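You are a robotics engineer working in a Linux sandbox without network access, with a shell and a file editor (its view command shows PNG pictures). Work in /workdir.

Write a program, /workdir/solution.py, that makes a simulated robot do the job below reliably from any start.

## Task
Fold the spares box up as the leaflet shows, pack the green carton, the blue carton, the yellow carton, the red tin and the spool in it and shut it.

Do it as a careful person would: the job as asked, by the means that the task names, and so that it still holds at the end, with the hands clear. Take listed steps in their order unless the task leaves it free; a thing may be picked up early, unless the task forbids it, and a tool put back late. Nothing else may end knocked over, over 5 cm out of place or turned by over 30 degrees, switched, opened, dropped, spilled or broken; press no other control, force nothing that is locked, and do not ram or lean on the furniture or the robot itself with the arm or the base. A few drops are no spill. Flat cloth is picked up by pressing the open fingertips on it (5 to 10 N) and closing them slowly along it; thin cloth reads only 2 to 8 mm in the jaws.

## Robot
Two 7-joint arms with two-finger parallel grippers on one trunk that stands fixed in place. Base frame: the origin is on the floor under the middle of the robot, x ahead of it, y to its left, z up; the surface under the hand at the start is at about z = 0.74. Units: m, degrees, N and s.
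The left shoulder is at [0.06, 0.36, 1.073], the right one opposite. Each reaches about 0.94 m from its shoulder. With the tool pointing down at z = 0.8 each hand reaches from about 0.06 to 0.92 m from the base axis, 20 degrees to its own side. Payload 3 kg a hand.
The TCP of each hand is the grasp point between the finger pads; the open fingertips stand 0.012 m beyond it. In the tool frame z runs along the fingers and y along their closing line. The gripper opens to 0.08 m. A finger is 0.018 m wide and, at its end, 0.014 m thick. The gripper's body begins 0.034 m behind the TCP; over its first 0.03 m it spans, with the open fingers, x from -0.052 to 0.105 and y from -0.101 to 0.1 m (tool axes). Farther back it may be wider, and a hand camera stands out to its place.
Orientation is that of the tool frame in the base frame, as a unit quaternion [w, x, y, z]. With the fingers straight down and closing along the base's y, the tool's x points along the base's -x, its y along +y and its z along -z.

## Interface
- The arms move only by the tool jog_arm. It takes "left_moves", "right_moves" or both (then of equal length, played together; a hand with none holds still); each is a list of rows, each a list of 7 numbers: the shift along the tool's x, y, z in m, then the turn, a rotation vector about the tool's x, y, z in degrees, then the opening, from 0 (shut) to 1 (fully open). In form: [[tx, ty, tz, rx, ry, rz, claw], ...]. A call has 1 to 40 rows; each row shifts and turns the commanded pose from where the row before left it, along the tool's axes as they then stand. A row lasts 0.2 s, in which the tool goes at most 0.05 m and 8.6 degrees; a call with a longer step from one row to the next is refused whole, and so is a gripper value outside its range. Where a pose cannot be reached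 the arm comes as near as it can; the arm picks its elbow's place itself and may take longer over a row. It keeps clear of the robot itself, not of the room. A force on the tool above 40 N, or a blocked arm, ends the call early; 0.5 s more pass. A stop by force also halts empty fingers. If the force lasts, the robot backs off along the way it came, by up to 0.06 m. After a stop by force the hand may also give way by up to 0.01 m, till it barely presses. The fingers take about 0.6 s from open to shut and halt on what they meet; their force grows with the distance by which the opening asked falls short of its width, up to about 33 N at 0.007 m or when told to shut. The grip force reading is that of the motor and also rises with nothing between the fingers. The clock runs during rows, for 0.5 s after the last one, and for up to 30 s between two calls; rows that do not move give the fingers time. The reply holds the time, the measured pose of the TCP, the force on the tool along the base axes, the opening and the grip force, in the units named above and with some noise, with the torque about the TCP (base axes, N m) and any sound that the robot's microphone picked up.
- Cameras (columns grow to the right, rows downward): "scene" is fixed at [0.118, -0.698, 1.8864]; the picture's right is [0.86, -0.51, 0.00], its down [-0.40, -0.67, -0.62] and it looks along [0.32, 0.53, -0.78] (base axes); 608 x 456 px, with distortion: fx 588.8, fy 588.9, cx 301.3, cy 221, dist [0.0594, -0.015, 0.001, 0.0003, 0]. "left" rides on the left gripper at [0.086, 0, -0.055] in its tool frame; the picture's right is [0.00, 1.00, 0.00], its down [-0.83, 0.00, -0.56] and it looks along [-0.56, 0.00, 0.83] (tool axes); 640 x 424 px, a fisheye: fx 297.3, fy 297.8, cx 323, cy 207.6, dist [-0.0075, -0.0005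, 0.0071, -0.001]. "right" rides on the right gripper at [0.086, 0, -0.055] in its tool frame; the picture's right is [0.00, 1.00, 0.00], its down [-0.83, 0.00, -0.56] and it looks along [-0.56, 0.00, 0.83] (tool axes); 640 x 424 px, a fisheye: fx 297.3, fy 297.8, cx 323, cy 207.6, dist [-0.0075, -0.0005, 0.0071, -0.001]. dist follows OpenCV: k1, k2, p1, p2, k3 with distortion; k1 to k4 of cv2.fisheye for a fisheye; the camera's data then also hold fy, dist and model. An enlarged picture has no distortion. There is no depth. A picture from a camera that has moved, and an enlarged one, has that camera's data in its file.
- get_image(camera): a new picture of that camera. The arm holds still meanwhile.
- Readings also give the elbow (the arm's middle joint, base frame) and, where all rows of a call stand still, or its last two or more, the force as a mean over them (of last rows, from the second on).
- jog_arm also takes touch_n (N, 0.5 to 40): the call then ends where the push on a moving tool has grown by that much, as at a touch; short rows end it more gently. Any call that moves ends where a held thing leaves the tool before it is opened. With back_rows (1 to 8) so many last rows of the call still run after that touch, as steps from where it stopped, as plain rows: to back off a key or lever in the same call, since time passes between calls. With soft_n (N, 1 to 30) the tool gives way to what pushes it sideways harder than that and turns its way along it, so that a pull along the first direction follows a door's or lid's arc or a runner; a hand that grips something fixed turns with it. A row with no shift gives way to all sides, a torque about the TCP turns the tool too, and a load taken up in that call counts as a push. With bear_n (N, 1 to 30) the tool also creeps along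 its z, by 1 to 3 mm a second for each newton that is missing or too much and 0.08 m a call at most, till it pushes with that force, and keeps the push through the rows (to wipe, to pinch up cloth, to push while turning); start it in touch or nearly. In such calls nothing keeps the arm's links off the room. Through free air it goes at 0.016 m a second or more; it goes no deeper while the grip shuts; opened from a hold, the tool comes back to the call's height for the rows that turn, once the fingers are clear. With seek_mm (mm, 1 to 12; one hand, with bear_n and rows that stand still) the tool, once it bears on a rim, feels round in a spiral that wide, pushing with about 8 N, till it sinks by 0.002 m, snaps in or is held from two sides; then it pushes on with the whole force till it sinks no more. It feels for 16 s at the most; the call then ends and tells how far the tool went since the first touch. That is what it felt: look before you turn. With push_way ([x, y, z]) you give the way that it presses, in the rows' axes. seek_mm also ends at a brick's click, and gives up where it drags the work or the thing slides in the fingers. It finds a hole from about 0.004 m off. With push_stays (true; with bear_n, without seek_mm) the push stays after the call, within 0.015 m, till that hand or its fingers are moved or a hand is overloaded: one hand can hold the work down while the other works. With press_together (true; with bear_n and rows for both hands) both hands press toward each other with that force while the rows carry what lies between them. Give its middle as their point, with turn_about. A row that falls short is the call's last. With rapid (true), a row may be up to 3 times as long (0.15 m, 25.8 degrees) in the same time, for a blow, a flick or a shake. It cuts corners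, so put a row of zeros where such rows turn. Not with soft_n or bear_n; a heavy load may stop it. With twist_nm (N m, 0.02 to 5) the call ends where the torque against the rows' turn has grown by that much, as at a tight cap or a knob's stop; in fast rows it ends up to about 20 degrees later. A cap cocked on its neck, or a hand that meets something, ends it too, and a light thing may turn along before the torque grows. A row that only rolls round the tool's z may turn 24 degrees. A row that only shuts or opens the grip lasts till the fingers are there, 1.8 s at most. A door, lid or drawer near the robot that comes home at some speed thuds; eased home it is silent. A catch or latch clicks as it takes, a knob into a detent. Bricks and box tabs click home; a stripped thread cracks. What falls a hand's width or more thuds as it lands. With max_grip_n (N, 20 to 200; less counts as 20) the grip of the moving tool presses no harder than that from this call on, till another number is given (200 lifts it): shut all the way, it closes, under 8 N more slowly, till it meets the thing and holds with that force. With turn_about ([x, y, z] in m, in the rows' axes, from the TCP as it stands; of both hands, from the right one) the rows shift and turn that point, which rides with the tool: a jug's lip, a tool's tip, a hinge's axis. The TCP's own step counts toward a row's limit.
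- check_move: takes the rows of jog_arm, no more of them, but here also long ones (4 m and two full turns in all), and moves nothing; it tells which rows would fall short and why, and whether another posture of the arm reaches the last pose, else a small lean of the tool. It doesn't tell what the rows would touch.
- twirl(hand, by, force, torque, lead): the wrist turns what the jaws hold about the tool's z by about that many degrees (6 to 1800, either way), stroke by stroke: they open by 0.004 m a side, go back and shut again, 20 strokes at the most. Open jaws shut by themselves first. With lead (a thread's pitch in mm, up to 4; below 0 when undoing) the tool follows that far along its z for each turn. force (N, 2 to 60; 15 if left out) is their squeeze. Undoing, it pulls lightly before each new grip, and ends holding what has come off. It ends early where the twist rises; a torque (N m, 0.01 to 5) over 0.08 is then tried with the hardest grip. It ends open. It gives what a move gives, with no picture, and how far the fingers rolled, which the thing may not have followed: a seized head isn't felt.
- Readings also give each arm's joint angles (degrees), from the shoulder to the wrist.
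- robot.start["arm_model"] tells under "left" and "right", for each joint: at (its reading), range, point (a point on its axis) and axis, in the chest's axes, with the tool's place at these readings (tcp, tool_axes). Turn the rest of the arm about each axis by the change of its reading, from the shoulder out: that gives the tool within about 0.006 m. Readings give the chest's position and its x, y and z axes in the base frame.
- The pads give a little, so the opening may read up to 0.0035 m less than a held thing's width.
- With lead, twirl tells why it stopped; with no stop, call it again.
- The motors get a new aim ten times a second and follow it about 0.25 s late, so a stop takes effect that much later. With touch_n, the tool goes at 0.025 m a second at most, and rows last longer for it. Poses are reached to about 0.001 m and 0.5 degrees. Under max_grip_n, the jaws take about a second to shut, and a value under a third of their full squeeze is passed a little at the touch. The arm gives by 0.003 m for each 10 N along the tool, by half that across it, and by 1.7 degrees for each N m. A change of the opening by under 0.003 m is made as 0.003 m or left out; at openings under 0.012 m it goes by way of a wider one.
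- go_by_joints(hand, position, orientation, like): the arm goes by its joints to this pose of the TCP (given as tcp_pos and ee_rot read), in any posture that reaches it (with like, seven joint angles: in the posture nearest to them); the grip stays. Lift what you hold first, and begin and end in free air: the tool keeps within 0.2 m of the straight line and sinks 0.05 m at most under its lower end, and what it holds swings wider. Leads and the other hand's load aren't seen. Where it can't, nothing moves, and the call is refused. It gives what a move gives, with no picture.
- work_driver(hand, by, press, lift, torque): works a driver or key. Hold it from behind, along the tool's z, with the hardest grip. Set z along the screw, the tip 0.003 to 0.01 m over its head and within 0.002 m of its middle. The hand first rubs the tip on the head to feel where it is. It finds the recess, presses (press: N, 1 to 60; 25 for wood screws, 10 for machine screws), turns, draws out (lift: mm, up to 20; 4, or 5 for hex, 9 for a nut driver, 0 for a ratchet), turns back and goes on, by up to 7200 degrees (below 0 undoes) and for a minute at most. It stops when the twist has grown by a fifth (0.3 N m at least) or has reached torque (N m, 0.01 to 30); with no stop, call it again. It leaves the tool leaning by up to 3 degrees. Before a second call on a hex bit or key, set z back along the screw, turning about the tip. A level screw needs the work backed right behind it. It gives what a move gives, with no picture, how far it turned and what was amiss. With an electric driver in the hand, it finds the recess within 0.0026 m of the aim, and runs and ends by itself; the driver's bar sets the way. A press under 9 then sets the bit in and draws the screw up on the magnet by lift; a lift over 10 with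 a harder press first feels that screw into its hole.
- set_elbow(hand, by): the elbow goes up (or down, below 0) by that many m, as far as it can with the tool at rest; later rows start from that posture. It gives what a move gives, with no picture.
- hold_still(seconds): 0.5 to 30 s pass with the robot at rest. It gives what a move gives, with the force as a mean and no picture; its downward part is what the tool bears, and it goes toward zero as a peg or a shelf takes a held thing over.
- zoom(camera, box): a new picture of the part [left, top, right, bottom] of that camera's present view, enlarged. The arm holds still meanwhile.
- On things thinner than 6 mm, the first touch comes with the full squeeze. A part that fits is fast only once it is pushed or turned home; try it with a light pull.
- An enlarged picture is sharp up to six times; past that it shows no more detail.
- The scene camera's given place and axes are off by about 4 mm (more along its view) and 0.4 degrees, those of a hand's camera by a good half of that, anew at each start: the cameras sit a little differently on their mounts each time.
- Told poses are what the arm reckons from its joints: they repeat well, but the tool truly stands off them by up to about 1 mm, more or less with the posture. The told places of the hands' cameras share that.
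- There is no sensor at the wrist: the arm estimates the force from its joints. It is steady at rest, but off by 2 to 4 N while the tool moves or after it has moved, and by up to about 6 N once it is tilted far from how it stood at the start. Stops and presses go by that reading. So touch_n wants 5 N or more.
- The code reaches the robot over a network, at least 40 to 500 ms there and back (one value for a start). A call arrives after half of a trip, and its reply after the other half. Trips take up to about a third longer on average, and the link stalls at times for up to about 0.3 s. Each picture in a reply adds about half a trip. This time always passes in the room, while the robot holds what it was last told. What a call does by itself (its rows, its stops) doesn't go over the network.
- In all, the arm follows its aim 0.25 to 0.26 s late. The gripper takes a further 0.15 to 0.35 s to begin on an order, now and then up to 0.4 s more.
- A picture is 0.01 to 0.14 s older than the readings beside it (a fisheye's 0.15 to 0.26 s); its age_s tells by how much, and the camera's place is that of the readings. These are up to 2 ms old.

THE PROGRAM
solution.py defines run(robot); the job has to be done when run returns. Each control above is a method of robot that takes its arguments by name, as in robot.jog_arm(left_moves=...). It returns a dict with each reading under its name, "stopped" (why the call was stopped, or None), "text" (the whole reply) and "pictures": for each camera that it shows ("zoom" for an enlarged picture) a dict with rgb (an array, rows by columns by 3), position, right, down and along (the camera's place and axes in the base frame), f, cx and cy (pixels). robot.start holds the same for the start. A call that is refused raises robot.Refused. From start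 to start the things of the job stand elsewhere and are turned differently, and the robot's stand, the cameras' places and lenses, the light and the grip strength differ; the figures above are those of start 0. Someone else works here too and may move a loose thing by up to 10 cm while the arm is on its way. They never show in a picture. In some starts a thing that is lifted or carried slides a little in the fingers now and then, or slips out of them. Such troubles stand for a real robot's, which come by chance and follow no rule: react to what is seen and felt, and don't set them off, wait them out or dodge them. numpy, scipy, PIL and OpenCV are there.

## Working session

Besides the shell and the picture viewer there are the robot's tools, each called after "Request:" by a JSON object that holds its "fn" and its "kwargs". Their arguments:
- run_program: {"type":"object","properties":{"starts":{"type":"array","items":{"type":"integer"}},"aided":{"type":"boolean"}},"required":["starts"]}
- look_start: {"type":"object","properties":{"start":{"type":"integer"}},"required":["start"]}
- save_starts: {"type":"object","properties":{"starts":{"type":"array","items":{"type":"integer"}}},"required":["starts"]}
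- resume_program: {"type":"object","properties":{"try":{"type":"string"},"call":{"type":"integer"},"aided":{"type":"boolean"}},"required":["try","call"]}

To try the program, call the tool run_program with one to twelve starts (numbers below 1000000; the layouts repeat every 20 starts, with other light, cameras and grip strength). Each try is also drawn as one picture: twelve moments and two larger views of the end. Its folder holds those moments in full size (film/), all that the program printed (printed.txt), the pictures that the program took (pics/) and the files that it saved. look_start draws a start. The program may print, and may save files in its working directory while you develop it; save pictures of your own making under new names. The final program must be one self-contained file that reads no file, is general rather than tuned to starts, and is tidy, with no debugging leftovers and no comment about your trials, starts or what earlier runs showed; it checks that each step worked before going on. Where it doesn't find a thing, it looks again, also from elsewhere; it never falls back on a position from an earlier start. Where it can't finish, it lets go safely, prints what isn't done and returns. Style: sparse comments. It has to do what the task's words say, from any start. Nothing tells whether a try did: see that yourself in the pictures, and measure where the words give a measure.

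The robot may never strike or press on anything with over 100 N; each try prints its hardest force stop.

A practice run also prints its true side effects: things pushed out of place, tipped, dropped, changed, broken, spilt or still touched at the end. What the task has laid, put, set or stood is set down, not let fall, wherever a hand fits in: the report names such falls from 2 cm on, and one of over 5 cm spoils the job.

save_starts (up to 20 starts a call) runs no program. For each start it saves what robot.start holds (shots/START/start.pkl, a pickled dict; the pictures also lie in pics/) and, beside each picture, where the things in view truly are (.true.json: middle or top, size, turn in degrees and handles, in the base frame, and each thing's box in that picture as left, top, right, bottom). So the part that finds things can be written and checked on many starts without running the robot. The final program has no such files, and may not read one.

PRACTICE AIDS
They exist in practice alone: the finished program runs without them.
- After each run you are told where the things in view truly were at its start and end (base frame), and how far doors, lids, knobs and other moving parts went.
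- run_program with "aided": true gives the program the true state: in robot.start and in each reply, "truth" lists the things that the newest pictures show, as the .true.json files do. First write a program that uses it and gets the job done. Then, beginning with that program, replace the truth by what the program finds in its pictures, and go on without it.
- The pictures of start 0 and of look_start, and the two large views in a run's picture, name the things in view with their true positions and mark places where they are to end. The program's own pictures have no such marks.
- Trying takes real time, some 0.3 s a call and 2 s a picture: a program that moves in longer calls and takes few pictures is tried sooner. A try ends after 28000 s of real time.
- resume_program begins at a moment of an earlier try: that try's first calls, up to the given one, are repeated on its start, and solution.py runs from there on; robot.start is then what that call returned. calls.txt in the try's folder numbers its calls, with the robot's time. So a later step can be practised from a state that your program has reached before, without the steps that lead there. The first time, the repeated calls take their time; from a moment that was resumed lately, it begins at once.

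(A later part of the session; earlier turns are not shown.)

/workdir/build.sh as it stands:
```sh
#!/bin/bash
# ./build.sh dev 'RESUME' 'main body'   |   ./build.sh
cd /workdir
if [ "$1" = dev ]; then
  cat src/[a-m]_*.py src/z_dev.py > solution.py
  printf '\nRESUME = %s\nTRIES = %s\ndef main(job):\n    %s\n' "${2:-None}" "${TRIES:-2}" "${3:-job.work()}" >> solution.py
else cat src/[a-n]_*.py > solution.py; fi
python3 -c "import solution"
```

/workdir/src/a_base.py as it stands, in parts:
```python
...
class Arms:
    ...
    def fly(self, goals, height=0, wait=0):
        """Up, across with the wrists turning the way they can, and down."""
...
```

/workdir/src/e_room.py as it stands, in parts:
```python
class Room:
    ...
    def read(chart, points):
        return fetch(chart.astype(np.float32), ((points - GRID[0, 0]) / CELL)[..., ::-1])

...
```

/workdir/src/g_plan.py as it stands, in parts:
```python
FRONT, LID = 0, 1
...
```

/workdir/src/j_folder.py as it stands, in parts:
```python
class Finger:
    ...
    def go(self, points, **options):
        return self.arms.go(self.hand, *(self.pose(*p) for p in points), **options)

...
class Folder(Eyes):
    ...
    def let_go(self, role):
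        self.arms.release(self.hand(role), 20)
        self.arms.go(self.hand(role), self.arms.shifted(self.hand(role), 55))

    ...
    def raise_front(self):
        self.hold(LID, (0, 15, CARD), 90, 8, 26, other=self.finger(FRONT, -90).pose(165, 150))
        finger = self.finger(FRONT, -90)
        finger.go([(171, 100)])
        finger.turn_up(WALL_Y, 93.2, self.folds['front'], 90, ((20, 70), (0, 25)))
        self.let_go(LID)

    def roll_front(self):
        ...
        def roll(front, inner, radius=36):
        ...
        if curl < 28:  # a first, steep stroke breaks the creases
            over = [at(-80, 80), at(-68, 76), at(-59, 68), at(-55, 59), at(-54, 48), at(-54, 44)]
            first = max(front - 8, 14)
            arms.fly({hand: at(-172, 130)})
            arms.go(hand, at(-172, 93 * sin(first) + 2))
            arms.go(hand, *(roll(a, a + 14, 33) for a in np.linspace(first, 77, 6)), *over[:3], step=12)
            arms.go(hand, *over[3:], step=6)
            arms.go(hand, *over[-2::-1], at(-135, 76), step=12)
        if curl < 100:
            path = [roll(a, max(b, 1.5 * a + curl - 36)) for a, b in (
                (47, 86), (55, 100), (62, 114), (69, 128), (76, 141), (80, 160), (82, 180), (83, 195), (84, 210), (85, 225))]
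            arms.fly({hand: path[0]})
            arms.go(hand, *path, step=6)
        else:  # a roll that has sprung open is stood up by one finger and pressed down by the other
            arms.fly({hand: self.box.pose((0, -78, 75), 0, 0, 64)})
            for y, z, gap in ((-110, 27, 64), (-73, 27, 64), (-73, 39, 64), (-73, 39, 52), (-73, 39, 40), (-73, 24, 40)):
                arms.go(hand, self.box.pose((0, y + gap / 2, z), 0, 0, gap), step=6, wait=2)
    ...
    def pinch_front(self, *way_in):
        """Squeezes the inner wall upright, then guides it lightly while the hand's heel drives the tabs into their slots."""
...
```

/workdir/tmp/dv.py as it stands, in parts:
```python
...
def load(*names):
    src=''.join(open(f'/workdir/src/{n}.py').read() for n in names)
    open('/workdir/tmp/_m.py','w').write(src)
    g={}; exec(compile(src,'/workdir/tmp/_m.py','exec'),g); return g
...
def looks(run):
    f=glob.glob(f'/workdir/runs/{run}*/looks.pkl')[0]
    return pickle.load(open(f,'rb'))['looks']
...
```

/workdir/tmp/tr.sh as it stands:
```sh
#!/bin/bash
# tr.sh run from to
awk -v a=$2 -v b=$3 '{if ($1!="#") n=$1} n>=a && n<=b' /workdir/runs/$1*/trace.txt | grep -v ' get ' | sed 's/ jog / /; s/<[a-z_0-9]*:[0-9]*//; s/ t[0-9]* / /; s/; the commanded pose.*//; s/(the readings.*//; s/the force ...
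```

Request:
{"fn": "resume_program", "kwargs": {"try": "070_start46", "call": 244, "aided": true}}

```text
start 46: the program ran to its end; ended at 618 s after 78 calls; force stops 1, the hardest at 40 N; side effects: none; picture: runs/076_start46/film.png
truly, at the start (base frame, m): spares box middle [0.597, -0.031, 0.741], turned 148.0 degrees; green carton middle [0.631, 0.254, 0.757], turned -99.0 degrees; spares box inside top [0.596, -0.033, 0.743], turned 148.0 degrees; blue carton middle [0.553, 0.267, 0.757], turned -99.0 degrees; yellow carton middle [0.479, 0.279, 0.756], turned -99.0 degrees; red tin middle [0.619, -0.475, 0.755], turned 101.0 degrees; spool middle [0.717, -0.455, 0.756], turned 101.0 degrees; spares box right front ear middle [0.551, 0.107, 0.741], turned to -0.0 degrees (shut 90.0, open 0.0); grey spares tray middle [0.557, 0.266, 0.747], turned -99.0 degrees; spares box inner wall middle [0.672, 0.088, 0.741], turned to -0.0 degrees (shut 90.0, open 0.0); spares box wall top middle [0.659, 0.067, 0.741], turned to -0.0 degrees (shut 90.0, open 0.0); spares box front wall middle [0.645, 0.046, 0.741], turned to -0.0 degrees (shut 90.0, open 0.0); spares box left lid wing middle [0.59, -0.238, 0.741], turned to 0.0 degrees (shut 90.0, open 0.0); spares box right side middle [0.501, 0.029, 0.741], turned to 0.0 degrees (shut 90.0, open 0.0); spares box left back ear middle [0.646, -0.167, 0.741], turned to 0.0 degrees (shut 90.0, open 0.0); black spares tray middle [0.668, -0.465, 0.747], turned 101.0 degrees
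truly, at the end (base frame, m): spares box middle [0.566, 0.01, 0.742], turned 150.0 degrees; green carton middle [0.631, 0.254, 0.757], turned -99.0 degrees; spares box inside top [0.566, 0.009, 0.743], turned 150.0 degrees; blue carton middle [0.553, 0.267, 0.757], turned -99.0 degrees; yellow carton middle [0.479, 0.279, 0.756], turned -99.0 degrees; red tin middle [0.619, -0.475, 0.755], turned 101.0 degrees; spool middle [0.717, -0.455, 0.756], turned 101.0 degrees; spares box inner wall middle [0.605, 0.077, 0.79], turned to 80.1 degrees (shut 90.0, open 0.0); spares box wall top middle [0.615, 0.093, 0.779], turned to 26.8 degrees (shut 90.0, open 0.0); spares box front wall middle [0.608, 0.081, 0.759], turned to 52.2 degrees (shut 90.0, open 0.0); spares box right front ear middle [0.543, 0.103, 0.766], turned to 83.7 degrees (shut 90.0, open 0.0); spares box left front ear middle [0.659, 0.036, 0.766], turned to 84.0 degrees (shut 90.0, open 0.0); spares box left back ear middle [0.593, -0.084, 0.765], turned to 83.7 degrees (shut 90.0, open 0.0); spares box right back ear middle [0.472, -0.015, 0.765], turned to 82.3 degrees (shut 90.0, open 0.0); spares box lid middle [0.478, -0.142, 0.742], turned to -0.0 degrees (shut 90.0, open 0.0); spares box back wall middle [0.521, -0.068, 0.742], turned to -0.0 degrees (shut 90.0, open 0.0)
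truly, parts that move: spares box right front ear turns from 90 (shut) to 0 (open) degrees: -0 at the start, -0 to 90 on the way, 83.7 at the end; spares box inner wall turns from 90 (shut) to 0 (open) degrees: -0 at the start, -0 to 133.8 on the way, 80.1 at the end; spares box wall top turns from 90 (shut) to 0 (open) degrees: -0 at the start, -4.2 to 67.5 on the way, 26.8 at the end; spares box front wall turns from 90 (shut) to 0 (open) degrees: -0 at the start, -0 to 90.6 on the way, 52.2 at the end; spares box left lid wing turns from 90 (shut) to 0 (open) degrees: 0 at the start, 0 to 0.4 on the way, 0.4 at the end; spares box right side turns from 90 (shut) to 0 (open) degrees: 0 at the start, 0 to 88.3 on the way, 85.5 at the end; spares box left back ear turns from 90 (shut) to 0 (open) degrees: 0 at the start, 0 to 84.1 on the way, 83.7 at the end; spares box left front ear turns from 90 (shut) to 0 (open) degrees: 84.4 at the start, 83.9 to 90 on the way, 84 at the end
285 look 2 fit 0.49 fro=50 top=55 inn=59 ns=85 fs=84 err [0.6 0.7 0.1] ['top=55/28', 'inn=59/80']
285 again: roll the front wall {'fro': 50, 'top': 55, 'inn': 59}
322 look 2 fit 0.48 fro=51 top=54 inn=58 ns=85 fs=84 err [ 0.8  0.2 -0.3] ['top=54/27', 'inn=58/80']
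GAVE UP could not roll the front wall
```

```bash
cd /workdir && tmp/tr.sh 076_start46 254 285 200 | sed 's/pinch_front:[0-9]* //; s/ Q\[.*//'
```

```text
254 fly:151 l[-1.4,-78.3,87.1] e[-1.4,-0.3,0.1] F[-2,-2,0] g64 | box[-0,0,-0]
255 roll_front:1099 l[-1.3,-78.3,39.2] e[-1.3,-0.3,0.2] F[0,0,2] g64 | box[-0,0,-0]
256 roll_front:1099 l[-0.4,-42.1,39.6] e[-0.4,-1.1,0.6] F[-3,-4,1] g64 | fro=85 top=53 inn=56 nfe=89 ffe=89 box[-0,0,-0]
257 roll_front:1099 l[-0.7,-42.0,51.3] e[-0.7,-1.0,0.3] F[-1,-2,0] g64 | fro=80 bac=3 lid=2 box[-0,0,-0] tilt4
258 roll_front:1099 l[-0.5,-47.4,51.8] e[-0.5,-0.4,0.8] F[-1,-1,1] g52 | box[-0,0,-0] tilt5
259 roll_front:1099 l[-0.3,-54.8,51.8] e[-0.3,-1.8,0.8] F[0,-4,1] g43 | fro=77 top=26 inn=85 box[-0,0,-0] tilt5
260 roll_front:1099 l[-0.3,-55.3,38.7] e[-0.3,-2.3,2.7] F[1,-5,9] g43 | fro=81 bac=-0 lid=0 box[-0,0,-0]
261 release:188 r[-0.3,173.6,17.0] e[0.2,0.1,-19.6] F[0,2,2] g80 | fro=78 top=28 box[-0,4,-0] STOP stopped in row 2 (right hand): passed its limit at 40 N 
262 release:188 r[-0.5,173.7,29.0] e[-0.2,0.1,0.0] F[0,1,-1] g80 | box[-0,4,-0]
263 let_go:992 r[-0.8,172.6,84.6] e[-0.3,-1.1,0.6] F[0,2,-1] g80 | box[-0,4,-0]
264 move:1110 l[-1.8,-65.3,37.3] e[-1.8,0.2,3.3] F[-1,2,9] g39 | fro=82 top=8 inn=110 box[-1,-5,-0] tilt6
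265 move:1110 l[-1.7,-65.9,37.1] e[-1.7,-0.4,3.1] F[-1,1,7] g39 | top=2 inn=116 box[-1,-5,-0] tilt7
266 move:1110 l[-6.0,-67.7,36.7] e[-3.7,-2.2,9.3] F[3,-3,18] g39 | top=10 inn=112 box[-6,-4,1] tilt11
267 move:1110 l[-6.3,-65.9,25.5] e[-1.4,-0.4,1.6] F[-1,1,4] g33 | fro=86 top=18 inn=121 bac=-2 box[-8,-5,-0] tilt10
268 move:1110 l[-5.7,-65.8,25.0] e[-0.8,-0.3,1.1] F[-2,0,3] g32 | top=11 inn=129 box[-7,-5,1] tilt12
269 move:1110 l[-5.5,-65.6,24.9] e[-0.6,-0.1,1.0] F[-1,0,4] g32 | fro=87 box[-7,-4,1] tilt12
270 move:1110 l[-5.4,-65.5,24.9] e[-0.5,0.0,1.0] F[-1,0,4] g32 | box[-7,-4,1] tilt13
271 move:1110 l[-8.0,-64.6,22.6] e[-3.1,0.9,10.2] F[5,3,25] g30 | inn=133 box[-10,-4,1] tilt11
272 move:1110 l[-6.6,-65.1,24.9] e[-1.7,0.4,1.0] F[-2,2,4] g30 | top=10 box[-8,-4,1] tilt11
273 move:1110 l[-6.5,-65.2,24.9] e[-1.6,0.3,1.0] F[-2,2,4] g30 | box[-8,-4,1] tilt11
274 move:1110 l[-6.4,-65.1,25.0] e[-1.5,0.4,1.1] F[-1,2,4] g30 | box[-8,-4,1] tilt11
275 move:1110 l[-8.5,-65.3,22.2] e[-3.6,0.2,9.8] F[6,1,24] g29 | box[-10,-4,1] tilt11
276 move:1110 l[-6.8,-65.6,25.2] e[-1.9,-0.1,1.3] F[-2,1,3] g29 | box[-9,-5,2] tilt11
277 move:1110 l[-6.7,-65.5,25.3] e[-1.8,-0.0,1.4] F[-2,1,3] g29 | box[-9,-5,2] tilt11
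278 move:1110 l[-6.7,-65.5,25.3] e[-1.8,-0.0,1.4] F[-2,1,3] g29 | box[-9,-5,2] tilt11
279 move:1110 l[-8.9,-65.3,22.3] e[-4.0,0.2,9.9] F[5,1,24] g29 | box[-11,-5,2] tilt11
280 move:1110 l[-8.1,-65.9,24.5] e[-3.2,-0.4,2.1] F[-2,0,5] g29 | box[-10,-5,2] tilt11
281 move:1110 l[-7.0,-65.5,25.1] e[-2.1,0.0,0.7] F[-1,1,1] g80 | fro=59 top=28 inn=90 ns=86 nfe=86 fs=86 ffe=86 box[-10,-3,2]
282 move:1110 l[-2.4,-65.8,92.1] e[-2.4,-0.3,0.1] F[-1,0,0] g80 | fro=52 inn=80 bac=0 nfe=84 ffe=84 box[-10,-3,2]
283 fly:151 l[-2.4,-115.3,212.7] e[-2.4,-0.3,0.7] F[-1,0,1] g80 r[-1.1,133.7,212.4] e[-1.1,-1.3,0.4] F[0,1,1] g80 | box[-10,-3,2]
   # look 2 fit 0.49 fro=50 top=55 inn=59 ns=85 fs=84 err [0.6 0.7 0.1] ['top=55/28', 'inn=59/80']
   # roll the front wall
```

```bash
cd /workdir && python3 - <<'E'
p='src/j_folder.py'; s=open(p).read()
a=s.index("        if curl < 100:"); b=s.index("        self.let_go(LID)\n        self.pinch_front((35")
s=s[:a]+'''        path = [(47, 86), (55, 100), (62, 114), (69, 128), (76, 141), (80, 160), (82, 180), (83, 195), (84, 210), (85, 225)]
        if curl > 70:  # a roll that has sprung open is drawn back over the ears
            path = [(front, front + curl - 15), (60, 60 + curl), (80, 75 + curl), (100, 83 + curl), (100, 208), (90, 225)]
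        arms.fly({hand: roll(*path[0])})
        arms.go(hand, *(roll(*angles) for angles in path), step=6)
'''+s[b:]
open(p,'w').write(s)
E
./build.sh dev '("070_start46",244)' 'job.close_front(); job.fold_lid(); [job.pack(n) for n in ACROSS]; job.shut()'
```

```text
(no output)
```

Request:
{"fn": "resume_program", "kwargs": {"try": "070_start46", "call": 244, "aided": true}}

```text
start 46: the program ran to its end; ended at 1047 s after 334 calls; force stops 1, the hardest at 40 N; side effects: none; picture: runs/077_start46/film.png
truly, at the start (base frame, m): spares box middle [0.597, -0.031, 0.741], turned 148.0 degrees; green carton middle [0.631, 0.254, 0.757], turned -99.0 degrees; spares box inside top [0.596, -0.033, 0.743], turned 148.0 degrees; blue carton middle [0.553, 0.267, 0.757], turned -99.0 degrees; yellow carton middle [0.479, 0.279, 0.756], turned -99.0 degrees; red tin middle [0.619, -0.475, 0.755], turned 101.0 degrees; spool middle [0.717, -0.455, 0.756], turned 101.0 degrees; spares box right front ear middle [0.551, 0.107, 0.741], turned to -0.0 degrees (shut 90.0, open 0.0); grey spares tray middle [0.557, 0.266, 0.747], turned -99.0 degrees; spares box inner wall middle [0.672, 0.088, 0.741], turned to -0.0 degrees (shut 90.0, open 0.0); spares box wall top middle [0.659, 0.067, 0.741], turned to -0.0 degrees (shut 90.0, open 0.0); spares box front wall middle [0.645, 0.046, 0.741], turned to -0.0 degrees (shut 90.0, open 0.0); spares box left lid wing middle [0.59, -0.238, 0.741], turned to 0.0 degrees (shut 90.0, open 0.0); spares box right side middle [0.501, 0.029, 0.741], turned to 0.0 degrees (shut 90.0, open 0.0); spares box left back ear middle [0.646, -0.167, 0.741], turned to 0.0 degrees (shut 90.0, open 0.0); black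 spares tray middle [0.668, -0.465, 0.747], turned 101.0 degrees
truly, at the end (base frame, m): spares box middle [0.613, -0.001, 0.741], turned 148.0 degrees; green carton middle [0.631, 0.254, 0.757], turned -99.0 degrees; spares box inside top [0.612, -0.002, 0.743], turned 148.0 degrees; blue carton middle [0.562, -0.014, 0.756], turned -32.0 degrees; yellow carton middle [0.629, -0.058, 0.755], turned -32.0 degrees; red tin middle [0.598, 0.043, 0.754], turned 100.0 degrees; spool middle [0.717, -0.455, 0.756], turned 101.0 degrees; spares box wall top middle [0.648, 0.055, 0.785], turned to 88.1 degrees (shut 90.0, open 0.0); spares box inner wall middle [0.646, 0.052, 0.764], turned to 90.9 degrees (shut 90.0, open 0.0); spares box front wall middle [0.65, 0.058, 0.763], turned to 89.3 degrees (shut 90.0, open 0.0); spares box right side middle [0.535, 0.047, 0.763], turned to 89.0 degrees (shut 90.0, open 0.0); spares box right back ear middle [0.52, -0.023, 0.763], turned to 83.9 degrees (shut 90.0, open 0.0); spares box right lid wing middle [0.465, -0.074, 0.826], turned to 85.2 degrees (shut 90.0, open 0.0); spares box left side middle [0.691, -0.049, 0.763], turned to 89.0 degrees (shut 90.0, open 0.0); spares box back wall middle [0.568, -0.075, 0.754], turned to 36.8 degrees (shut 90.0, open 0.0); spares box lid middle [0.535, -0.128, 0.812], turned to 7.7 degrees (shut 90.0, open 0.0)
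truly, parts that move: spares box right front ear turns from 90 (shut) to 0 (open) degrees: -0 at the start, -0 to 89.6 on the way, 89.5 at the end; spares box inner wall turns from 90 (shut) to 0 (open) degrees: -0 at the start, -0 to 109.5 on the way, 90.9 at the end; spares box wall top turns from 90 (shut) to 0 (open) degrees: -0 at the start, -0 to 89.3 on the way, 88.1 at the end; spares box front wall turns from 90 (shut) to 0 (open) degrees: -0 at the start, -0 to 90 on the way, 89.3 at the end; spares box left lid wing turns from 90 (shut) to 0 (open) degrees: 0 at the start, 0 to 166.8 on the way, 85.8 at the end; spares box right side turns from 90 (shut) to 0 (open) degrees: 0 at the start, 0 to 89.1 on the way, 89 at the end; spares box left back ear turns from 90 (shut) to 0 (open) degrees: 0 at the start, 0 to 84.9 on the way, 84.9 at the end; spares box left front ear turns from 90 (shut) to 0 (open) degrees: 84.4 at the start, 84.4 to 89.6 on the way, 89.5 at the end
raise the back wall: stopped in row 4 (left hand): the force on the tool passed its limit at 40 N (the readings are from after the stop); the commanded pose is now the measured one
  at call 428
437 again: raise the back wall {'bac': 5, 'lid': 0, 'fla': 48, 'nw': 85, 'fw': 85}
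pack the red tin: the red tin was not found
  at call 534
CRASH IndexError('list index out of range') [('run', 1544), ('main', 1555), ('pack', 1417), ('find', 1517)]
```

```bash
cd /workdir && tmp/tr.sh 077_start46 254 268 170 | sed 's/ Q\[.*//'; grep -n '#' runs/077_start46/trace.txt | sed -n '1,200p' | cut -d: -f2- | tr -s ' ' | tr '\n' ';' | cut -c1-3500; echo; tmp/tr.sh 077_start46 415 432 200 | sed 's/ Q\[.*//'
```

```text
254 fly:151 l[-0.9,-94.7,67.1] e[-0.9,-0.2,0.3] F[-1,-2,0] g44 | box[-0,0,-0]
255 roll_front:1095 l[-0.4,-62.4,38.1] e[-0.4,1.1,-0.1] F[-2,4,2] g44 | fro=85 top=51 inn=85 nfe=89 ffe=89 box[-0,0,-0]
256 release:188 r[-0.1,173.5,28.0] e[-0.0,0.1,-8.5] F[-1,2,0] g80 | top=58 inn=77 box[0,-3,-0]
257 let_go:992 r[-0.3,174.4,82.9] e[-0.3,0.9,-0.1] F[-1,2,-1] g80 | top=60 inn=75 ns=87 fs=87 box[0,-3,-0]
258 move:1106 l[-1.0,-66.3,34.4] e[-1.0,-0.8,0.4] F[-1,1,3] g35 | top=65 box[-0,-8,-0]
259 move:1106 l[-0.9,-66.5,34.5] e[-0.9,-1.0,0.5] F[-1,1,3] g21 | fro=88 top=71 inn=86 box[0,-5,-0] STOP stopped in row 1 (left hand): the held thing left the tool
260 move:1106 l[-2.4,-65.0,27.4] e[-0.2,0.5,0.0] F[0,1,1] g32 | top=73 inn=77 box[-0,-6,-0]
261 move:1106 l[-5.2,-65.3,24.2] e[-0.3,0.2,0.3] F[0,1,1] g29 | inn=81 box[-0,-8,-0]
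262 move:1106 l[-4.6,-65.0,24.0] e[0.3,0.5,0.1] F[-1,0,0] g16 | fro=89 top=71 inn=105 box[-2,1,1]
263 move:1106 l[-4.8,-65.0,24.4] e[0.1,0.5,0.5] F[-1,0,1] g9 | inn=110 box[-1,1,-0]
264 move:1106 l[-4.9,-65.1,24.4] e[-0.0,0.4,0.5] F[-1,0,2] g9 | box[-2,1,-0]
265 move:1106 l[-7.1,-65.4,20.8] e[-2.2,0.1,8.4] F[8,0,21] g9 | top=81 inn=100 box[-3,1,-0] // heard: click,click
266 move:1106 l[-5.6,-65.4,22.9] e[-0.7,0.1,0.5] F[-1,1,2] g20 | inn=98 box[-2,1,-0]
267 move:1106 l[-5.5,-66.2,23.9] e[-0.6,-0.7,-0.5] F[0,0,0] g80 | box[-2,1,-0]
268 move:1106 l[-0.3,-65.3,92.1] e[-0.3,0.2,0.1] F[0,-1,0] g80 | box[-2,1,-0]
 # look 2 fit 0.49 err [-0.2 0.5 0. ] []; # roll the front wall; # confirm 0.37 [-0.3 -0.1 0. ]; # look 2 fit 0.50 nfe=85 ffe=85 err [ 0.2 -0.6 0.1] []; # seat the front wall; # look 2 fit 0.50 top=95 inn=85 err [0.2 0.3 0.1] []; # slide [553. 10. 150.] [608. 0. 149.]; # look 2 fit 0.50 err [-0.2 -0.5 -0.2] []; # look 2 fit 0.52 err [ 0.4 -1.5 -0.1] []; # raise the far wing; # confirm 0.51 [ 0. -0.3 0. ]; # look 2 fit 0.49 fw=54 err [ 0.1 -1.8 -0.5] []; # crease the far wing; # confirm 0.52 [-0.2 0.3 0. ]; # look 2 fit 0.53 fw=83 err [ 0.4 -1.3 -0.5] []; # raise the near wing; # confirm 0.51 [ 0.1 -0.4 0. ]; # look 2 fit 0.51 nw=55 err [ 0.9 -1.4 -0.5] []; # crease the near wing; # confirm 0.51 [ 0.3 -0.3 0. ]; # look 2 fit 0.54 nw=84 err [ 0.2 -1.3 -0.6] []; # look 2 fit 0.54 err [-0.5 -1. -0.5] []; # fold the flap; # confirm 0.50 [ 0. -1. 0.]; # look 2 fit 0.51 fla=47 err [-0. -1.1 0.2] []; # look 2 fit 0.50 err [-0.2 -0.7 0.1] []; # raise the back wall; # confirm 0.40 [ 0.3 -0.5 0. ]; # look 2 fit 0.51 bac=5 err [ 0.1 -0.5 0. ] []; # raise the back wall; # confirm 0.43 [ 1.1 -1.2 0. ]; # look 2 fit 0.56 bac=35 lid=10 err [-0.2 -1. 0.3] []; # find blue carton 1 score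 0.66 local [ 194. -196. 0.] err [-0.6 0. ] 0; # confirm 0.49 [0.2 0.2 0. ]; # find blue carton 1 score 0.80 local [38. 38. 0.] err [ 0.4 -1. ] 0; # find yellow carton 1 score 0.64 local [ 263. -168. 0.] err [-0.8 0.1] 0; # confirm 0.51 [0.1 0.6 0. ]; # find yellow carton 1 score 0.61 local [-43. 40. 0.] err [-0. -0.5] -1; # find red tin 27 score 0.47 local [-250. 399. 0.] err [-1.9 2.1] 79; # look 2 fit 0.56 nbe=87 fbe=88 err [ 0.1 -0.6 0.2] []; # find red tin 13 score 0.31 local [-255. 400. 0.] err [ 0.3 -1.1] 79; # confirm 0.40 [-0.5 -0.3 0. ];

415 fly:151 l[0.9,-35.6,251.7] e[0.9,-0.6,-0.3] F[0,-2,1] g79 r[1.5,215.2,251.9] e[1.5,0.2,-0.1] F[-2,0,-1] g80 | box[1,-1,-0]
   # look 2 fit 0.50  err [-0.2 -0.7  0.1] []
   # raise the back wall
418 fly:151 l[0.4,-29.5,92.7] e[0.4,0.6,0.5] F[0,-1,2] g79 r[1.4,289.1,202.6] e[1.4,0.1,-0.4] F[-1,0,1] g80 | box[0,-1,-0]
419 hold:981 l[0.7,-29.3,21.2] e[0.7,0.8,0.0] F[0,-1,2] g79 | box[0,-1,-0]
420 hold:983 l[0.2,-29.8,17.2] e[0.2,0.3,1.0] F[0,-1,5] g79 | box[0,-1,-0]
421 press:180 l[0.2,-29.8,16.8] e[0.2,0.3,0.6] F[7,0,22] g79 | box[0,-1,-0]
422 confirm:873 r[1.0,289.2,203.3] e[1.0,0.2,0.3] F[-1,0,1] g80 | box[0,-1,-0]
   # confirm 0.40 [ 0.3 -0.5  0. ]
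424 raise_lid:1164 r[0.2,297.0,20.6] e[0.2,0.2,0.3] F[0,1,0] g80 | box[0,-1,-0]
425 raise_lid:1165 r[0.5,220.6,117.9] e[0.5,0.7,0.3] F[0,3,-1] g80 | bac=22 lid=16 fla=60 box[-1,-1,-0]
426 raise_lid:1168 r[0.2,278.1,54.2] e[0.2,0.3,0.4] F[0,2,0] g80 | lid=1 fla=52 box[-1,-1,-0]
427 raise_lid:1171 r[1.1,278.4,18.9] e[1.1,0.6,0.1] F[-1,1,-1] g80 | box[-1,-1,-0]
428 raise_lid:1175 r[1.1,252.8,20.4] e[1.1,147.2,-144.2] F[1,2,1] g80 | fla=55 box[-0,-3,-0] STOP stopped in row 4 (left hand): passed its limit at 40 N 
429 release:188 r[1.0,253.6,44.6] e[-0.0,0.8,-0.8] F[0,2,-1] g80 | lid=3 fla=53 box[-1,-3,-0]
430 withdraw:1362 r[-15.2,279.5,104.9] e[-0.4,0.5,0.3] F[0,2,0] g80 | bac=4 fla=52 box[-1,-3,-0]
431 release:188 l[-0.9,-30.5,41.4] e[-0.8,0.3,-1.0] F[0,0,0] g79 | box[-1,-3,-0]
432 withdraw:1362 l[15.1,-55.7,101.4] e[0.1,0.3,0.0] F[0,0,1] g79 | lid=1 box[-1,-3,-0]
```

View /workdir/runs/077_start46/film.png

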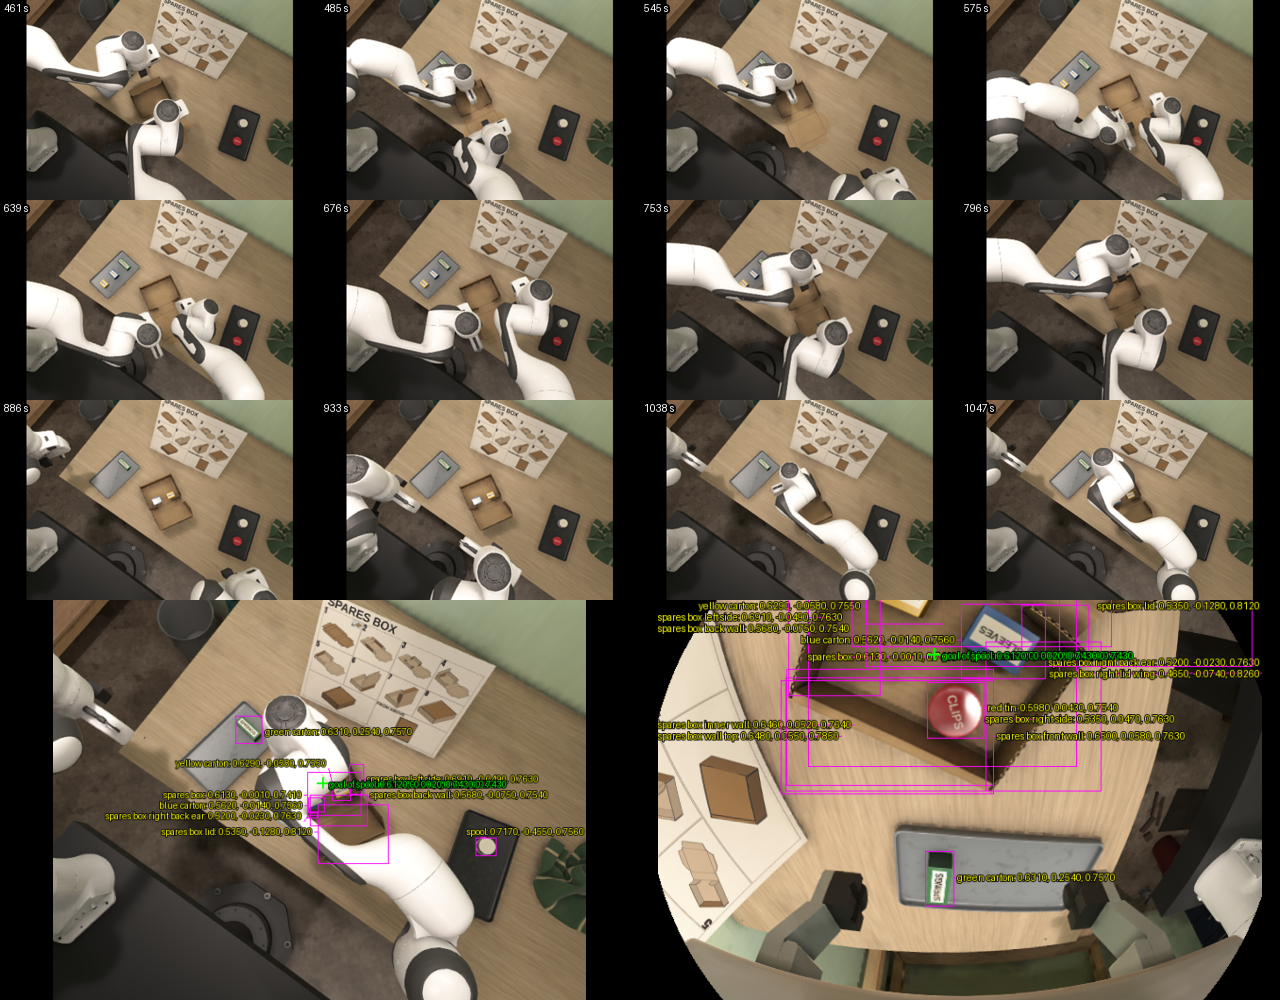

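```bash
cd /workdir && tmp/tr.sh 077_start46 438 456 170 | sed 's/ Q\[.*//'; echo; grep -h raise_lid runs/068*/trace.txt runs/059*/trace.txt runs/058*/trace.txt | cut -c1-170 | sed 's/<[a-z_0-9]*:[0-9]*//'| head -30; echo; tmp/tr.sh 077_start46 455 490 170 | sed 's/ Q\[.*//'; tmp/tr.sh 077_start46 560 580 250
```

```text
438 fly:151 l[0.3,-29.3,92.8] e[0.3,0.9,0.6] F[0,0,1] g79 r[0.3,289.2,204.1] e[0.3,0.2,1.1] F[0,1,0] g80 | box[0,-0,-0]
439 hold:981 l[0.7,-28.9,21.3] e[0.7,1.2,0.1] F[0,0,2] g79 | box[0,-0,-0]
440 hold:983 l[0.6,-29.7,17.0] e[0.6,0.5,0.8] F[1,-1,4] g79 | box[0,-0,-0]
441 press:180 l[0.1,-29.6,16.6] e[0.1,0.5,0.4] F[8,0,21] g79 | box[-1,-1,-0]
442 confirm:873 r[0.9,289.3,204.0] e[0.9,0.3,1.0] F[0,1,-1] g80 | box[-1,-1,-0]
   # confirm 0.43 [ 1.1 -1.2  0. ]
444 raise_lid:1170 r[1.2,292.0,55.3] e[1.2,-0.8,1.5] F[-1,3,1] g80 | box[-1,-1,-0]
445 raise_lid:1171 r[1.3,277.2,19.8] e[1.3,-0.6,1.0] F[0,2,0] g80 | box[-1,-1,-0]
446 raise_lid:1175 r[1.1,105.9,166.5] e[1.1,0.3,1.9] F[-1,2,0] g80 | bac=65 lid=22 box[-1,-1,-0]
447 raise_lid:1177 r[1.3,51.5,164.0] e[1.3,-0.1,1.7] F[0,3,1] g80 | bac=86 lid=20 box[-1,-1,-0]
448 raise_lid:1178 r[0.9,276.1,202.2] e[0.9,0.2,0.9] F[0,0,0] g80 | bac=38 box[-1,-1,-0]
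449 release:188 l[0.5,-29.6,25.9] e[0.4,0.0,-10.7] F[0,-1,1] g79 | box[-1,-1,-0]
450 let_go:992 l[1.1,-29.9,80.9] e[0.5,-0.3,0.0] F[0,0,-1] g79 | box[-1,-1,-0]
451 fly:151 l[-0.5,-35.1,253.1] e[-0.5,-0.1,1.1] F[0,-1,1] g79 r[0.0,215.0,253.5] e[0.0,-0.0,1.5] F[0,2,0] g80 | lid=8 box[-1,-1,-0]
   # look 2 fit 0.56 bac=35 lid=10 err [-0.2 -1.   0.3] []
454 fly:151 r[-61.0,468.0,269.8] e[0.4,0.3,-0.2] F[-1,1,-1] g80 | box[0,-1,-0]
455 fly:151 l[222.4,-182.3,120.3] e[-0.5,-0.5,0.3] F[-1,-1,1] g79 | box[0,-1,-0]
   # find blue carton 1 score 0.66 local [ 194. -196.    0.] err [-0.6  0. ] 0

401 t666 jog hold:821 l[0.5,-29.7,20.9] e[0.5,0.4,-0.3] F[0,0,0] g80 | box[0,0,0]
402 t668 jog hold:823 l[0.3,-30.1,17.1] e[0.3,0.0,0.9] F[-2,0,3] g80 | box[0,0,0]
406 t673 jog raise_lid:983 r[-0.6,296.4,19.2] e[-0.6,-0.4,-1.1] F[-2,0,2] g80 | box[0,0,0]
407 t676 jog raise_lid:984 r[-0.2,218.9,116.6] e[-0.2,-0.2,-0.8] F[0,3,-2] g80 | bac=21 lid=19 fla=62 box[-1,-0,0]
408 t678 jog raise_lid:987 r[-0.1,277.2,52.8] e[-0.1,-0.6,-1.0] F[-1,-1,0] g80 | lid=4 fla=53 box[-1,0,0]
409 t679 jog raise_lid:990 r[-0.1,277.1,17.9] e[-0.1,-0.8,-0.9] F[-2,-1,0] g80 | box[-1,0,0]
410 t684 jog raise_lid:991 r[0.4,84.5,163.8] e[0.4,32.9,1.5] F[1,2,0] g80 | bac=69 lid=28 box[-1,0,0] // right hand out of reach,approached as far as the arm ca

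455 fly:151 l[222.4,-182.3,120.3] e[-0.5,-0.5,0.3] F[-1,-1,1] g79 | box[0,-1,-0]
   # find blue carton 1 score 0.66 local [ 194. -196.    0.] err [-0.6  0. ] 0
457 pick:1285 l[192.8,-197.5,67.4] e[-0.9,-1.0,-0.6] F[0,0,0] g74 | box[0,-1,-0]
458 pick:1286 l[193.3,-196.7,23.1] e[-0.3,-0.2,0.1] F[0,-2,2] g74 | box[0,-1,-0]
459 pick:1288 l[193.5,-196.8,23.1] e[-0.1,-0.3,0.1] F[0,-2,2] g48 | box[0,-1,-0]
460 stow:1323 l[193.0,-197.0,77.9] e[-0.7,-0.6,-0.1] F[-1,-1,-2] g48 | box[0,-1,-0]
461 stow:1324 l[38.1,36.2,78.2] e[0.1,-0.8,0.2] F[-1,-1,0] g48 | box[0,-1,-0]
462 confirm:873 l[38.2,36.2,78.2] e[0.2,-0.8,0.2] F[-1,-1,0] g48 | box[0,-1,-0]
   # confirm 0.49 [0.2 0.2 0. ]
464 set_down:1307 l[37.8,36.4,22.0] e[-0.2,-0.6,1.5] F[-1,-1,2] g48 | box[0,-1,-0] STOP stopped in row 2 (left hand): changed by as much as was asked
465 set_down:1310 l[37.5,36.4,22.2] e[-0.4,0.0,0.2] F[0,-1,2] g52 | box[1,-0,-0]
466 set_down:1311 l[37.4,36.5,67.3] e[-0.5,0.2,0.3] F[-1,-1,-1] g52 | box[1,-0,-0]
467 fly:151 l[36.9,72.0,171.3] e[-0.6,0.4,0.0] F[-2,-2,1] g80 | box[1,-0,-0]
   # find blue carton 1 score 0.80 local [38. 38.  0.] err [ 0.4 -1. ] 0
469 fly:151 r[-61.6,468.2,270.1] e[-0.2,0.6,0.1] F[1,1,0] g80 | box[1,-0,-0]
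470 fly:151 l[291.9,-152.6,121.5] e[-0.6,-0.1,1.5] F[-1,-1,0] g80 | box[1,-0,-0]
   # find yellow carton 1 score 0.64 local [ 263. -168.    0.] err [-0.8  0.1] 0
472 pick:1285 l[262.4,-167.5,69.5] e[-0.7,0.2,1.5] F[-1,-1,0] g66 | box[1,-0,-0]
473 pick:1286 l[262.8,-167.5,23.8] e[-0.4,0.2,0.8] F[-1,-1,2] g66 | box[1,-0,-0]
474 pick:1288 l[263.3,-167.5,23.9] e[0.1,0.2,0.9] F[-1,-1,2] g40 | box[1,-0,-0]
475 stow:1323 l[263.0,-167.9,78.8] e[-0.1,-0.2,0.8] F[0,0,-2] g40 | box[1,-0,-0]
476 stow:1324 l[-41.5,39.4,78.1] e[0.5,0.4,0.1] F[0,-1,0] g40 | box[1,-0,-0]
477 confirm:873 l[-42.1,39.5,77.9] e[-0.1,0.5,-0.1] F[0,-1,0] g40 | box[1,-0,-0]
   # confirm 0.51 [0.1 0.6 0. ]
479 set_down:1307 l[-42.6,39.2,22.9] e[-0.6,0.2,2.4] F[0,-1,5] g40 | box[1,-0,-0]
480 set_down:1310 l[-42.4,39.2,22.8] e[-0.4,0.2,2.3] F[-2,0,2] g44 | box[1,-0,-0]
481 set_down:1311 l[-42.3,39.1,65.3] e[-0.3,0.1,-0.2] F[-1,-2,0] g44 | box[1,-0,-0]
482 fly:151 l[-42.8,74.5,171.3] e[-0.5,0.3,0.0] F[-1,-2,2] g80 | box[1,-0,-0]
   # find yellow carton 1 score 0.61 local [-43.  40.   0.] err [-0.  -0.5] -1
484 fly:151 l[392.2,-268.1,271.1] e[-0.9,-0.9,1.1] F[-1,-2,2] g80 | box[1,-0,-0]
485 fly:151 r[-254.1,366.8,120.0] e[-0.4,-0.3,0.0] F[0,0,0] g80 | box[1,-0,-0]
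487 fly:151 r[-253.3,366.7,299.9] e[0.3,-0.4,-0.1] F[0,1,1] g80 | box[1,-0,-0]
489 fly:151 l[391.7,-267.9,271.0] e[-1.4,-0.8,1.0] F[-1,-1,1] g80 | box[1,-0,-0]
490 fly:151 r[-253.7,365.6,120.0] e[-0.5,0.4,0.0] F[0,0,2] g80 | box[1,-0,-0]
562 fly:151 l[308.3,-34.8,380.3] e[0.7,-0.2,0.3] F[-1,-1,1] g80 r[107.1,288.0,380.7] e[-0.3,-0.3,0.7] F[0,0,0] g80 | box[0,-0,-0]
565 fly:151 l[394.5,-266.1,270.5] e[1.9,0.6,0.5] F[-1,-1,1] g80 | box[0,-0,-0]
566 fly:151 r[-252.2,362.2,121.4] e[-0.5,-0.7,1.4] F[-1,1,-2] g80 | box[0,-0,-0]
   # find red tin 13 score 0.31 local [-255.  400.    0.] err [ 0.3 -1.1] 79
568 pick:1285 r[-256.0,398.7,69.4] e[-0.7,-1.4,1.4] F[0,-1,0] g69 | box[0,-0,-0]
569 pick:1286 r[-256.2,398.9,24.5] e[-0.8,-1.1,1.5] F[1,0,2] g69 | box[0,-0,-0]
570 pick:1288 r[-256.1,398.8,24.6] e[-0.8,-1.2,1.6] F[1,0,2] g43 | box[0,-0,-0]
571 stow:1323 r[-255.9,399.5,134.5] e[-0.6,-0.5,1.0] F[0,0,0] g43 | box[0,-0,-0]
572 stow:1324 r[36.9,-29.3,79.0] e[-2.1,-1.3,1.0] F[-1,1,0] g43 | box[0,-0,-0]
573 confirm:873 r[37.1,-29.3,79.0] e[-1.9,-1.3,1.0] F[-1,1,0] g43 | box[0,-0,-0]
   # confirm 0.40 [-0.5 -0.3  0. ]
575 set_down:1307 r[36.8,-29.8,23.4] e[-2.2,-1.8,2.9] F[1,0,1] g43 | box[0,-0,-0] STOP stopped in row 2 (right hand): changed by as much as was asked
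576 set_down:1310 r[36.7,-29.9,23.3] e[-0.0,-0.1,-0.1] F[1,0,2] g48 | box[0,-0,-0]
577 set_down:1311 r[37.1,-30.0,68.8] e[0.4,-0.2,0.4] F[-1,0,0] g48 | box[0,-0,-0]
578 fly:151 r[51.1,-43.6,186.9] e[-11.6,10.4,15.4] F[-1,-1,0] g80 | box[0,-0,-0] // right hand out of reach,approached as far as the arm can: row 8 (row 8: joint 1 at its end (1 is at the shoulder); short by 0.005 m and 4.0 degrees) Q[[0,-28,-11,156,
```

```bash
cd /workdir && grep -n "^578" runs/077_start46/trace.txt | cut -c300-700; cat kin.py; grep -h " Q" runs/077_start46/trace.txt | sed 's/ jog.* Q/ Q/' | tail -12
```

```text
,-84,93,-13]]
from lib1 import *
M = pickle.load(open('/workdir/shots/8/start.pkl', 'rb'))['arm_model']
CH = V(0, 0, 1.073)
def fk(h, q):
    m = M[h]; R = np.eye(3); t = np.zeros(3); pts = []; axs = []
    for i in range(7):
        a = np.array(m['axis'][i]); a /= np.linalg.norm(a); p = np.array(m['point'][i])
        pts.append(R @ p + t + CH); axs.append(R @ a)
        r = cv2.Rodrigues(a * np.radians(q[i] - m['at'][i]))[0]
        t = R @ (p - r @ p) + t; R = R @ r
    return R @ np.array(m['tcp']) + t + CH, R @ np.array(m['tool_axes']).T, np.array(pts), np.array(axs)
def ik(h, q, p, R, it=60):
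    q = np.array(q, float); rg = np.array(M[h]['range'])
    for _ in range(it):
        P, Q, pts, axs = fk(h, q)
        e = np.r_[p - P, 0.3 * cv2.Rodrigues(R @ Q.T)[0].ravel()]
        if np.linalg.norm(e) < 2e-4: break
        J = np.vstack([np.cross(axs, P - pts).T, 0.3 * axs.T])
        dq = J.T @ np.linalg.solve(J @ J.T + 1e-4 * np.eye(6), e)
        dq *= min(1, 0.15 / np.abs(dq).max())
        q = np.clip(q + np.degrees(dq), rg[:, 0], rg[:, 1])
    return q, np.linalg.norm(e)
def spheres(h, q):
    P, R, pts, axs = fk(h, q)
    out = []
    def cap(a, b, r, n=5):
        for s in np.linspace(0, 1, n): out.append([*(a + s * (b - a)), r])
    T = lambda x, y, z: P + R @ V(x, y, z) / 1000
    cap(T(0, -80, -55), T(0, 80, -55), 0.023, 9); cap(T(0, -75, -88), T(0, 75, -88), 0.025, 9)
    cap(T(-40, 0, -55), T(-40, 0, -70), 0.018, 2); cap(T(93, 0, -65), T(30, 0, -92), 0.018, 4)
    cap(T(0, 0, -145), T(0, 0, -250), 0.046); cap(T(0, 0, 0), T(0, 0, -20), 0.02, 2)
    cap(T(-30, 30, -135), T(-52, 52, -135), 0.025, 2); cap(T(30, 30, -135), T(52, 52, -135), 0.0, 2)
    w = pts[5]; a6 = axs[5]; a5 = (w - pts[3]); a5 = axs[4] * np.sign(axs[4] @ a5)
    sg = SG[h]
    cap(w - 0.02 * sg * a6, w + 0.07 * sg * a6, 0.052, 4); cap(w, T(0, 0, -207), 0.05, 3)
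    cap(w + 0.085 * sg * a6 - 0.05 * a5, w + 0.06 * sg * a6 - 0.2 * a5, 0.03); cap(w - 0.2 * a5, w - 0.36 * a5, 0.06)
    cap(pts[3] - 0.06 * axs[3], pts[3] + 0.06 * axs[3], 0.06, 3); cap(pts[2], pts[0], 0.06, 6)
    return np.array(out)
SG = {'left': 1, 'right': 1}
def clear(ql, qr):
    a, b = spheres('left', ql), spheres('right', qr)
    d = np.linalg.norm(a[:, None, :3] - b[None, :, :3], axis=-1) - a[:, None, 3] - b[None, :, 3]
    return d.min(), np.unravel_index(d.argmin(), d.shape)
HOME = {h: np.array(M[h]['at']) for h in M}
if __name__ == '__main__':
    ql = [12.6, 46.5, 16.1, 99.4, -1.8, 45.4, -134.0]; qr = [28.6, 29.6, 11.0, 129.5, -14.6, 22.1, 32.0]
    for sl in (1, -1):
        for sr in (1, -1):
            SG.update(left=sl, right=sr); print(sl, sr, clear(ql, qr))
    for h, q in (('left', ql), ('right', qr), ('left', [20.3, 6.9, 30.9, 139.6, -6.3, 34.6, 76.2]), ('right', [1.2, 47.0, 29.3, 110.2, 9.4, 26.0, -96.3])):
        P, R, pts, axs = fk(h, q); print(P.round(4), ik(h, HOME[h], P, R)[0].round(1), q, axs[5].round(2))
def tool(yaw, cam, ld=0, lean=0):
    return Rz(yaw + ld) @ Ry(lean) @ Rz(cam - ld + 180) @ DOWN
def solve(h, p, R):
    best = None
    for d in (0, -120, 120):
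        q0 = HOME[h].copy(); q0[6] = np.clip(q0[6] + d - 40, -200, 110)
        q, e = ik(h, q0, p, R)
        if e < 1e-3 and (best is None or abs(q[2]) < abs(best[2])): best = q
    return best
320 t606 Q[[0,18,52,122,-19,48,33],[-26,22,44,116,-19,50,-120]]
334 t630 Q[[0,18,52,122,-19,48,32],[-28,21,45,116,-20,50,-120]]
364 t676 Q[[3,17,49,122,-17,48,30],[-27,21,45,116,-19,50,-120]]
378 t700 Q[[18,13,34,124,-10,46,26],[-27,22,44,116,-19,50,-120]]
381 t704 Q[[1,31,37,100,-22,56,-75],[-23,-9,43,146,9,41,-46]]
412 t754 Q[[0,32,38,100,-23,56,-74],[-24,-9,44,146,10,41,-46]]
415 t756 Q[[-3,29,39,98,-20,61,-79],[-23,-10,45,140,9,48,-43]]
434 t793 go_ untwist:162<watch:825 Q[[-10,43,38,104,-11,44,-92],[2,-28,-13,156,-8,52,-63]]
435 t796 Q[[-3,29,39,98,-20,61,-79],[16,-7,6,139,1,48,-37]]
451 t827 Q[[-2,29,38,97,-20,61,-80],[5,-7,16,139,3,48,-38]]
539 t979 Q[[31,24,-3,97,2,58,-94],[49,-4,-26,136,-2,48,-34]]
578 t1047 Q[[0,-28,-11,156,-7,52,-6],[164,-84,-87,90,-84,93,-13]]
```

```bash
cd /workdir && cat tmp/dv.py; cat tmp/v6.py; python3 - <<'E'
import pickle, cv2, numpy as np
S=pickle.load(open('/workdir/runs/077_start46/looks.pkl','rb'))
for i,l in enumerate(S['looks']):
    if l['tag'][0]=='find': print(i,l['tag'],l['call'],len(l['pics']))
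L=[l for l in S['looks'] if l['tag'][0]=='find']
ims=[L[i]['pics'][-1][1]['rgb'] for i in (0,3,4,5)]
cv2.imwrite('tmp/s.png',np.vstack([np.hstack(ims[:2]),np.hstack(ims[2:])])[...,::-1])
E
```

```text
import sys, pickle, glob, os, time
sys.path.insert(0,'/workdir')
def load(*names):
    src=''.join(open(f'/workdir/src/{n}.py').read() for n in names)
    open('/workdir/tmp/_m.py','w').write(src)
    g={}; exec(compile(src,'/workdir/tmp/_m.py','exec'),g); return g
def surveys():
    for f in sorted(glob.glob('/workdir/runs/0[45][09]_start*/data.pkl')):
        D=[d for d in pickle.load(open(f,'rb')) if d['tag']!='z1']
        T={t['name']:t for d in D for t in d['truth']}
        yield f.split('/')[-2][9:], D, T
def looks(run):
    f=glob.glob(f'/workdir/runs/{run}*/looks.pkl')[0]
    return pickle.load(open(f,'rb'))['looks']
def overlay(g,view,frame,folds,scale=1,col=(0,255,0)):
    import cv2, numpy as np
    im=cv2.resize(view.picture['rgb'],None,fx=scale,fy=scale,interpolation=cv2.INTER_CUBIC)
    if frame is None: return im
    fr=g['panel_frames'](folds); eye=frame.local(view.eye)
    for (R,t),(*_,o) in zip(fr.values(),g['PANELS'].values()):
        for a,b in zip(o,np.roll(o,-1,0)):
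            n=max(2,int(np.linalg.norm(b-a)/6)); p=g['lifted'](np.linspace(a,b,n),1.5)@R.T+t
            px=view.project(frame.world(p))[~g['hidden'](p,eye,fr)]
            for q in (px+0.5)*scale-0.5: cv2.circle(im,tuple(int(v) for v in np.round(q)),0 if scale<2 else 1,col,-1)
    return im
def sheet(ims,cols,name):
    import cv2, numpy as np
    ims=list(ims)
    while len(ims)%cols: ims.append(ims[0]*0)
    cv2.imwrite('/workdir/tmp/'+name,np.vstack([np.hstack(ims[i:i+cols]) for i in range(0,len(ims),cols)])[...,::-1])
from dv import *
globals().update(load('a_base','b_model','c_view','d_fit','f_things'))
np.set_printoptions(precision=1,suppress=True,linewidth=200)
G=np.stack(np.meshgrid(np.arange(260,950,2.5),np.arange(-700,700,2.5),indexing='ij'),-1)
for n,D,T in surveys():
    mounts={h:np.zeros(6) for h in HANDS}; V=[View(d['hand'],d['pic'],mounts[d['hand']]) for d in D]
    b=T['spares box']; f=calibrate(V,Frame((b['centre'][0]*1000,b['centre'][1]*1000,b['yaw']),1),mounts)
    ref={v.hand:table_tones(*from_above(v)) for v in V[:2]}; o=n; t0=time.time()
    for name in THINGS:
        t=T[name]; c=np.array(t['centre'])*1000+BASE
        R=[spot(v,name,G,ref[v.hand]) for v in V[:4]]
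        e=[np.linalg.norm(r[1][:2]-c[:2]) for r in R]; i=int(np.argmax([r[0] for r in R]))
        o+=' | %.2f(%.2f) %.1f %s'%(R[i][0],max([r[0] for r,x in zip(R,e) if x>15]+[0]),e[i],'' if is_round(name) else '%.0f'%wrap(R[i][1][2]-t['yaw'],180))
    print(o,round(time.time()-t0,1),'dl %.2f'%(table_tones(*from_above(V[4]))[0]-ref['left'][0]))
22 ('find', 'blue carton') 456 1
24 ('find', 'blue carton') 468 1
25 ('find', 'yellow carton') 471 1
27 ('find', 'yellow carton') 483 1
28 ('find', 'red tin') 534 2
30 ('find', 'red tin') 567 2
32 ('find', 'red tin') 578 0
```

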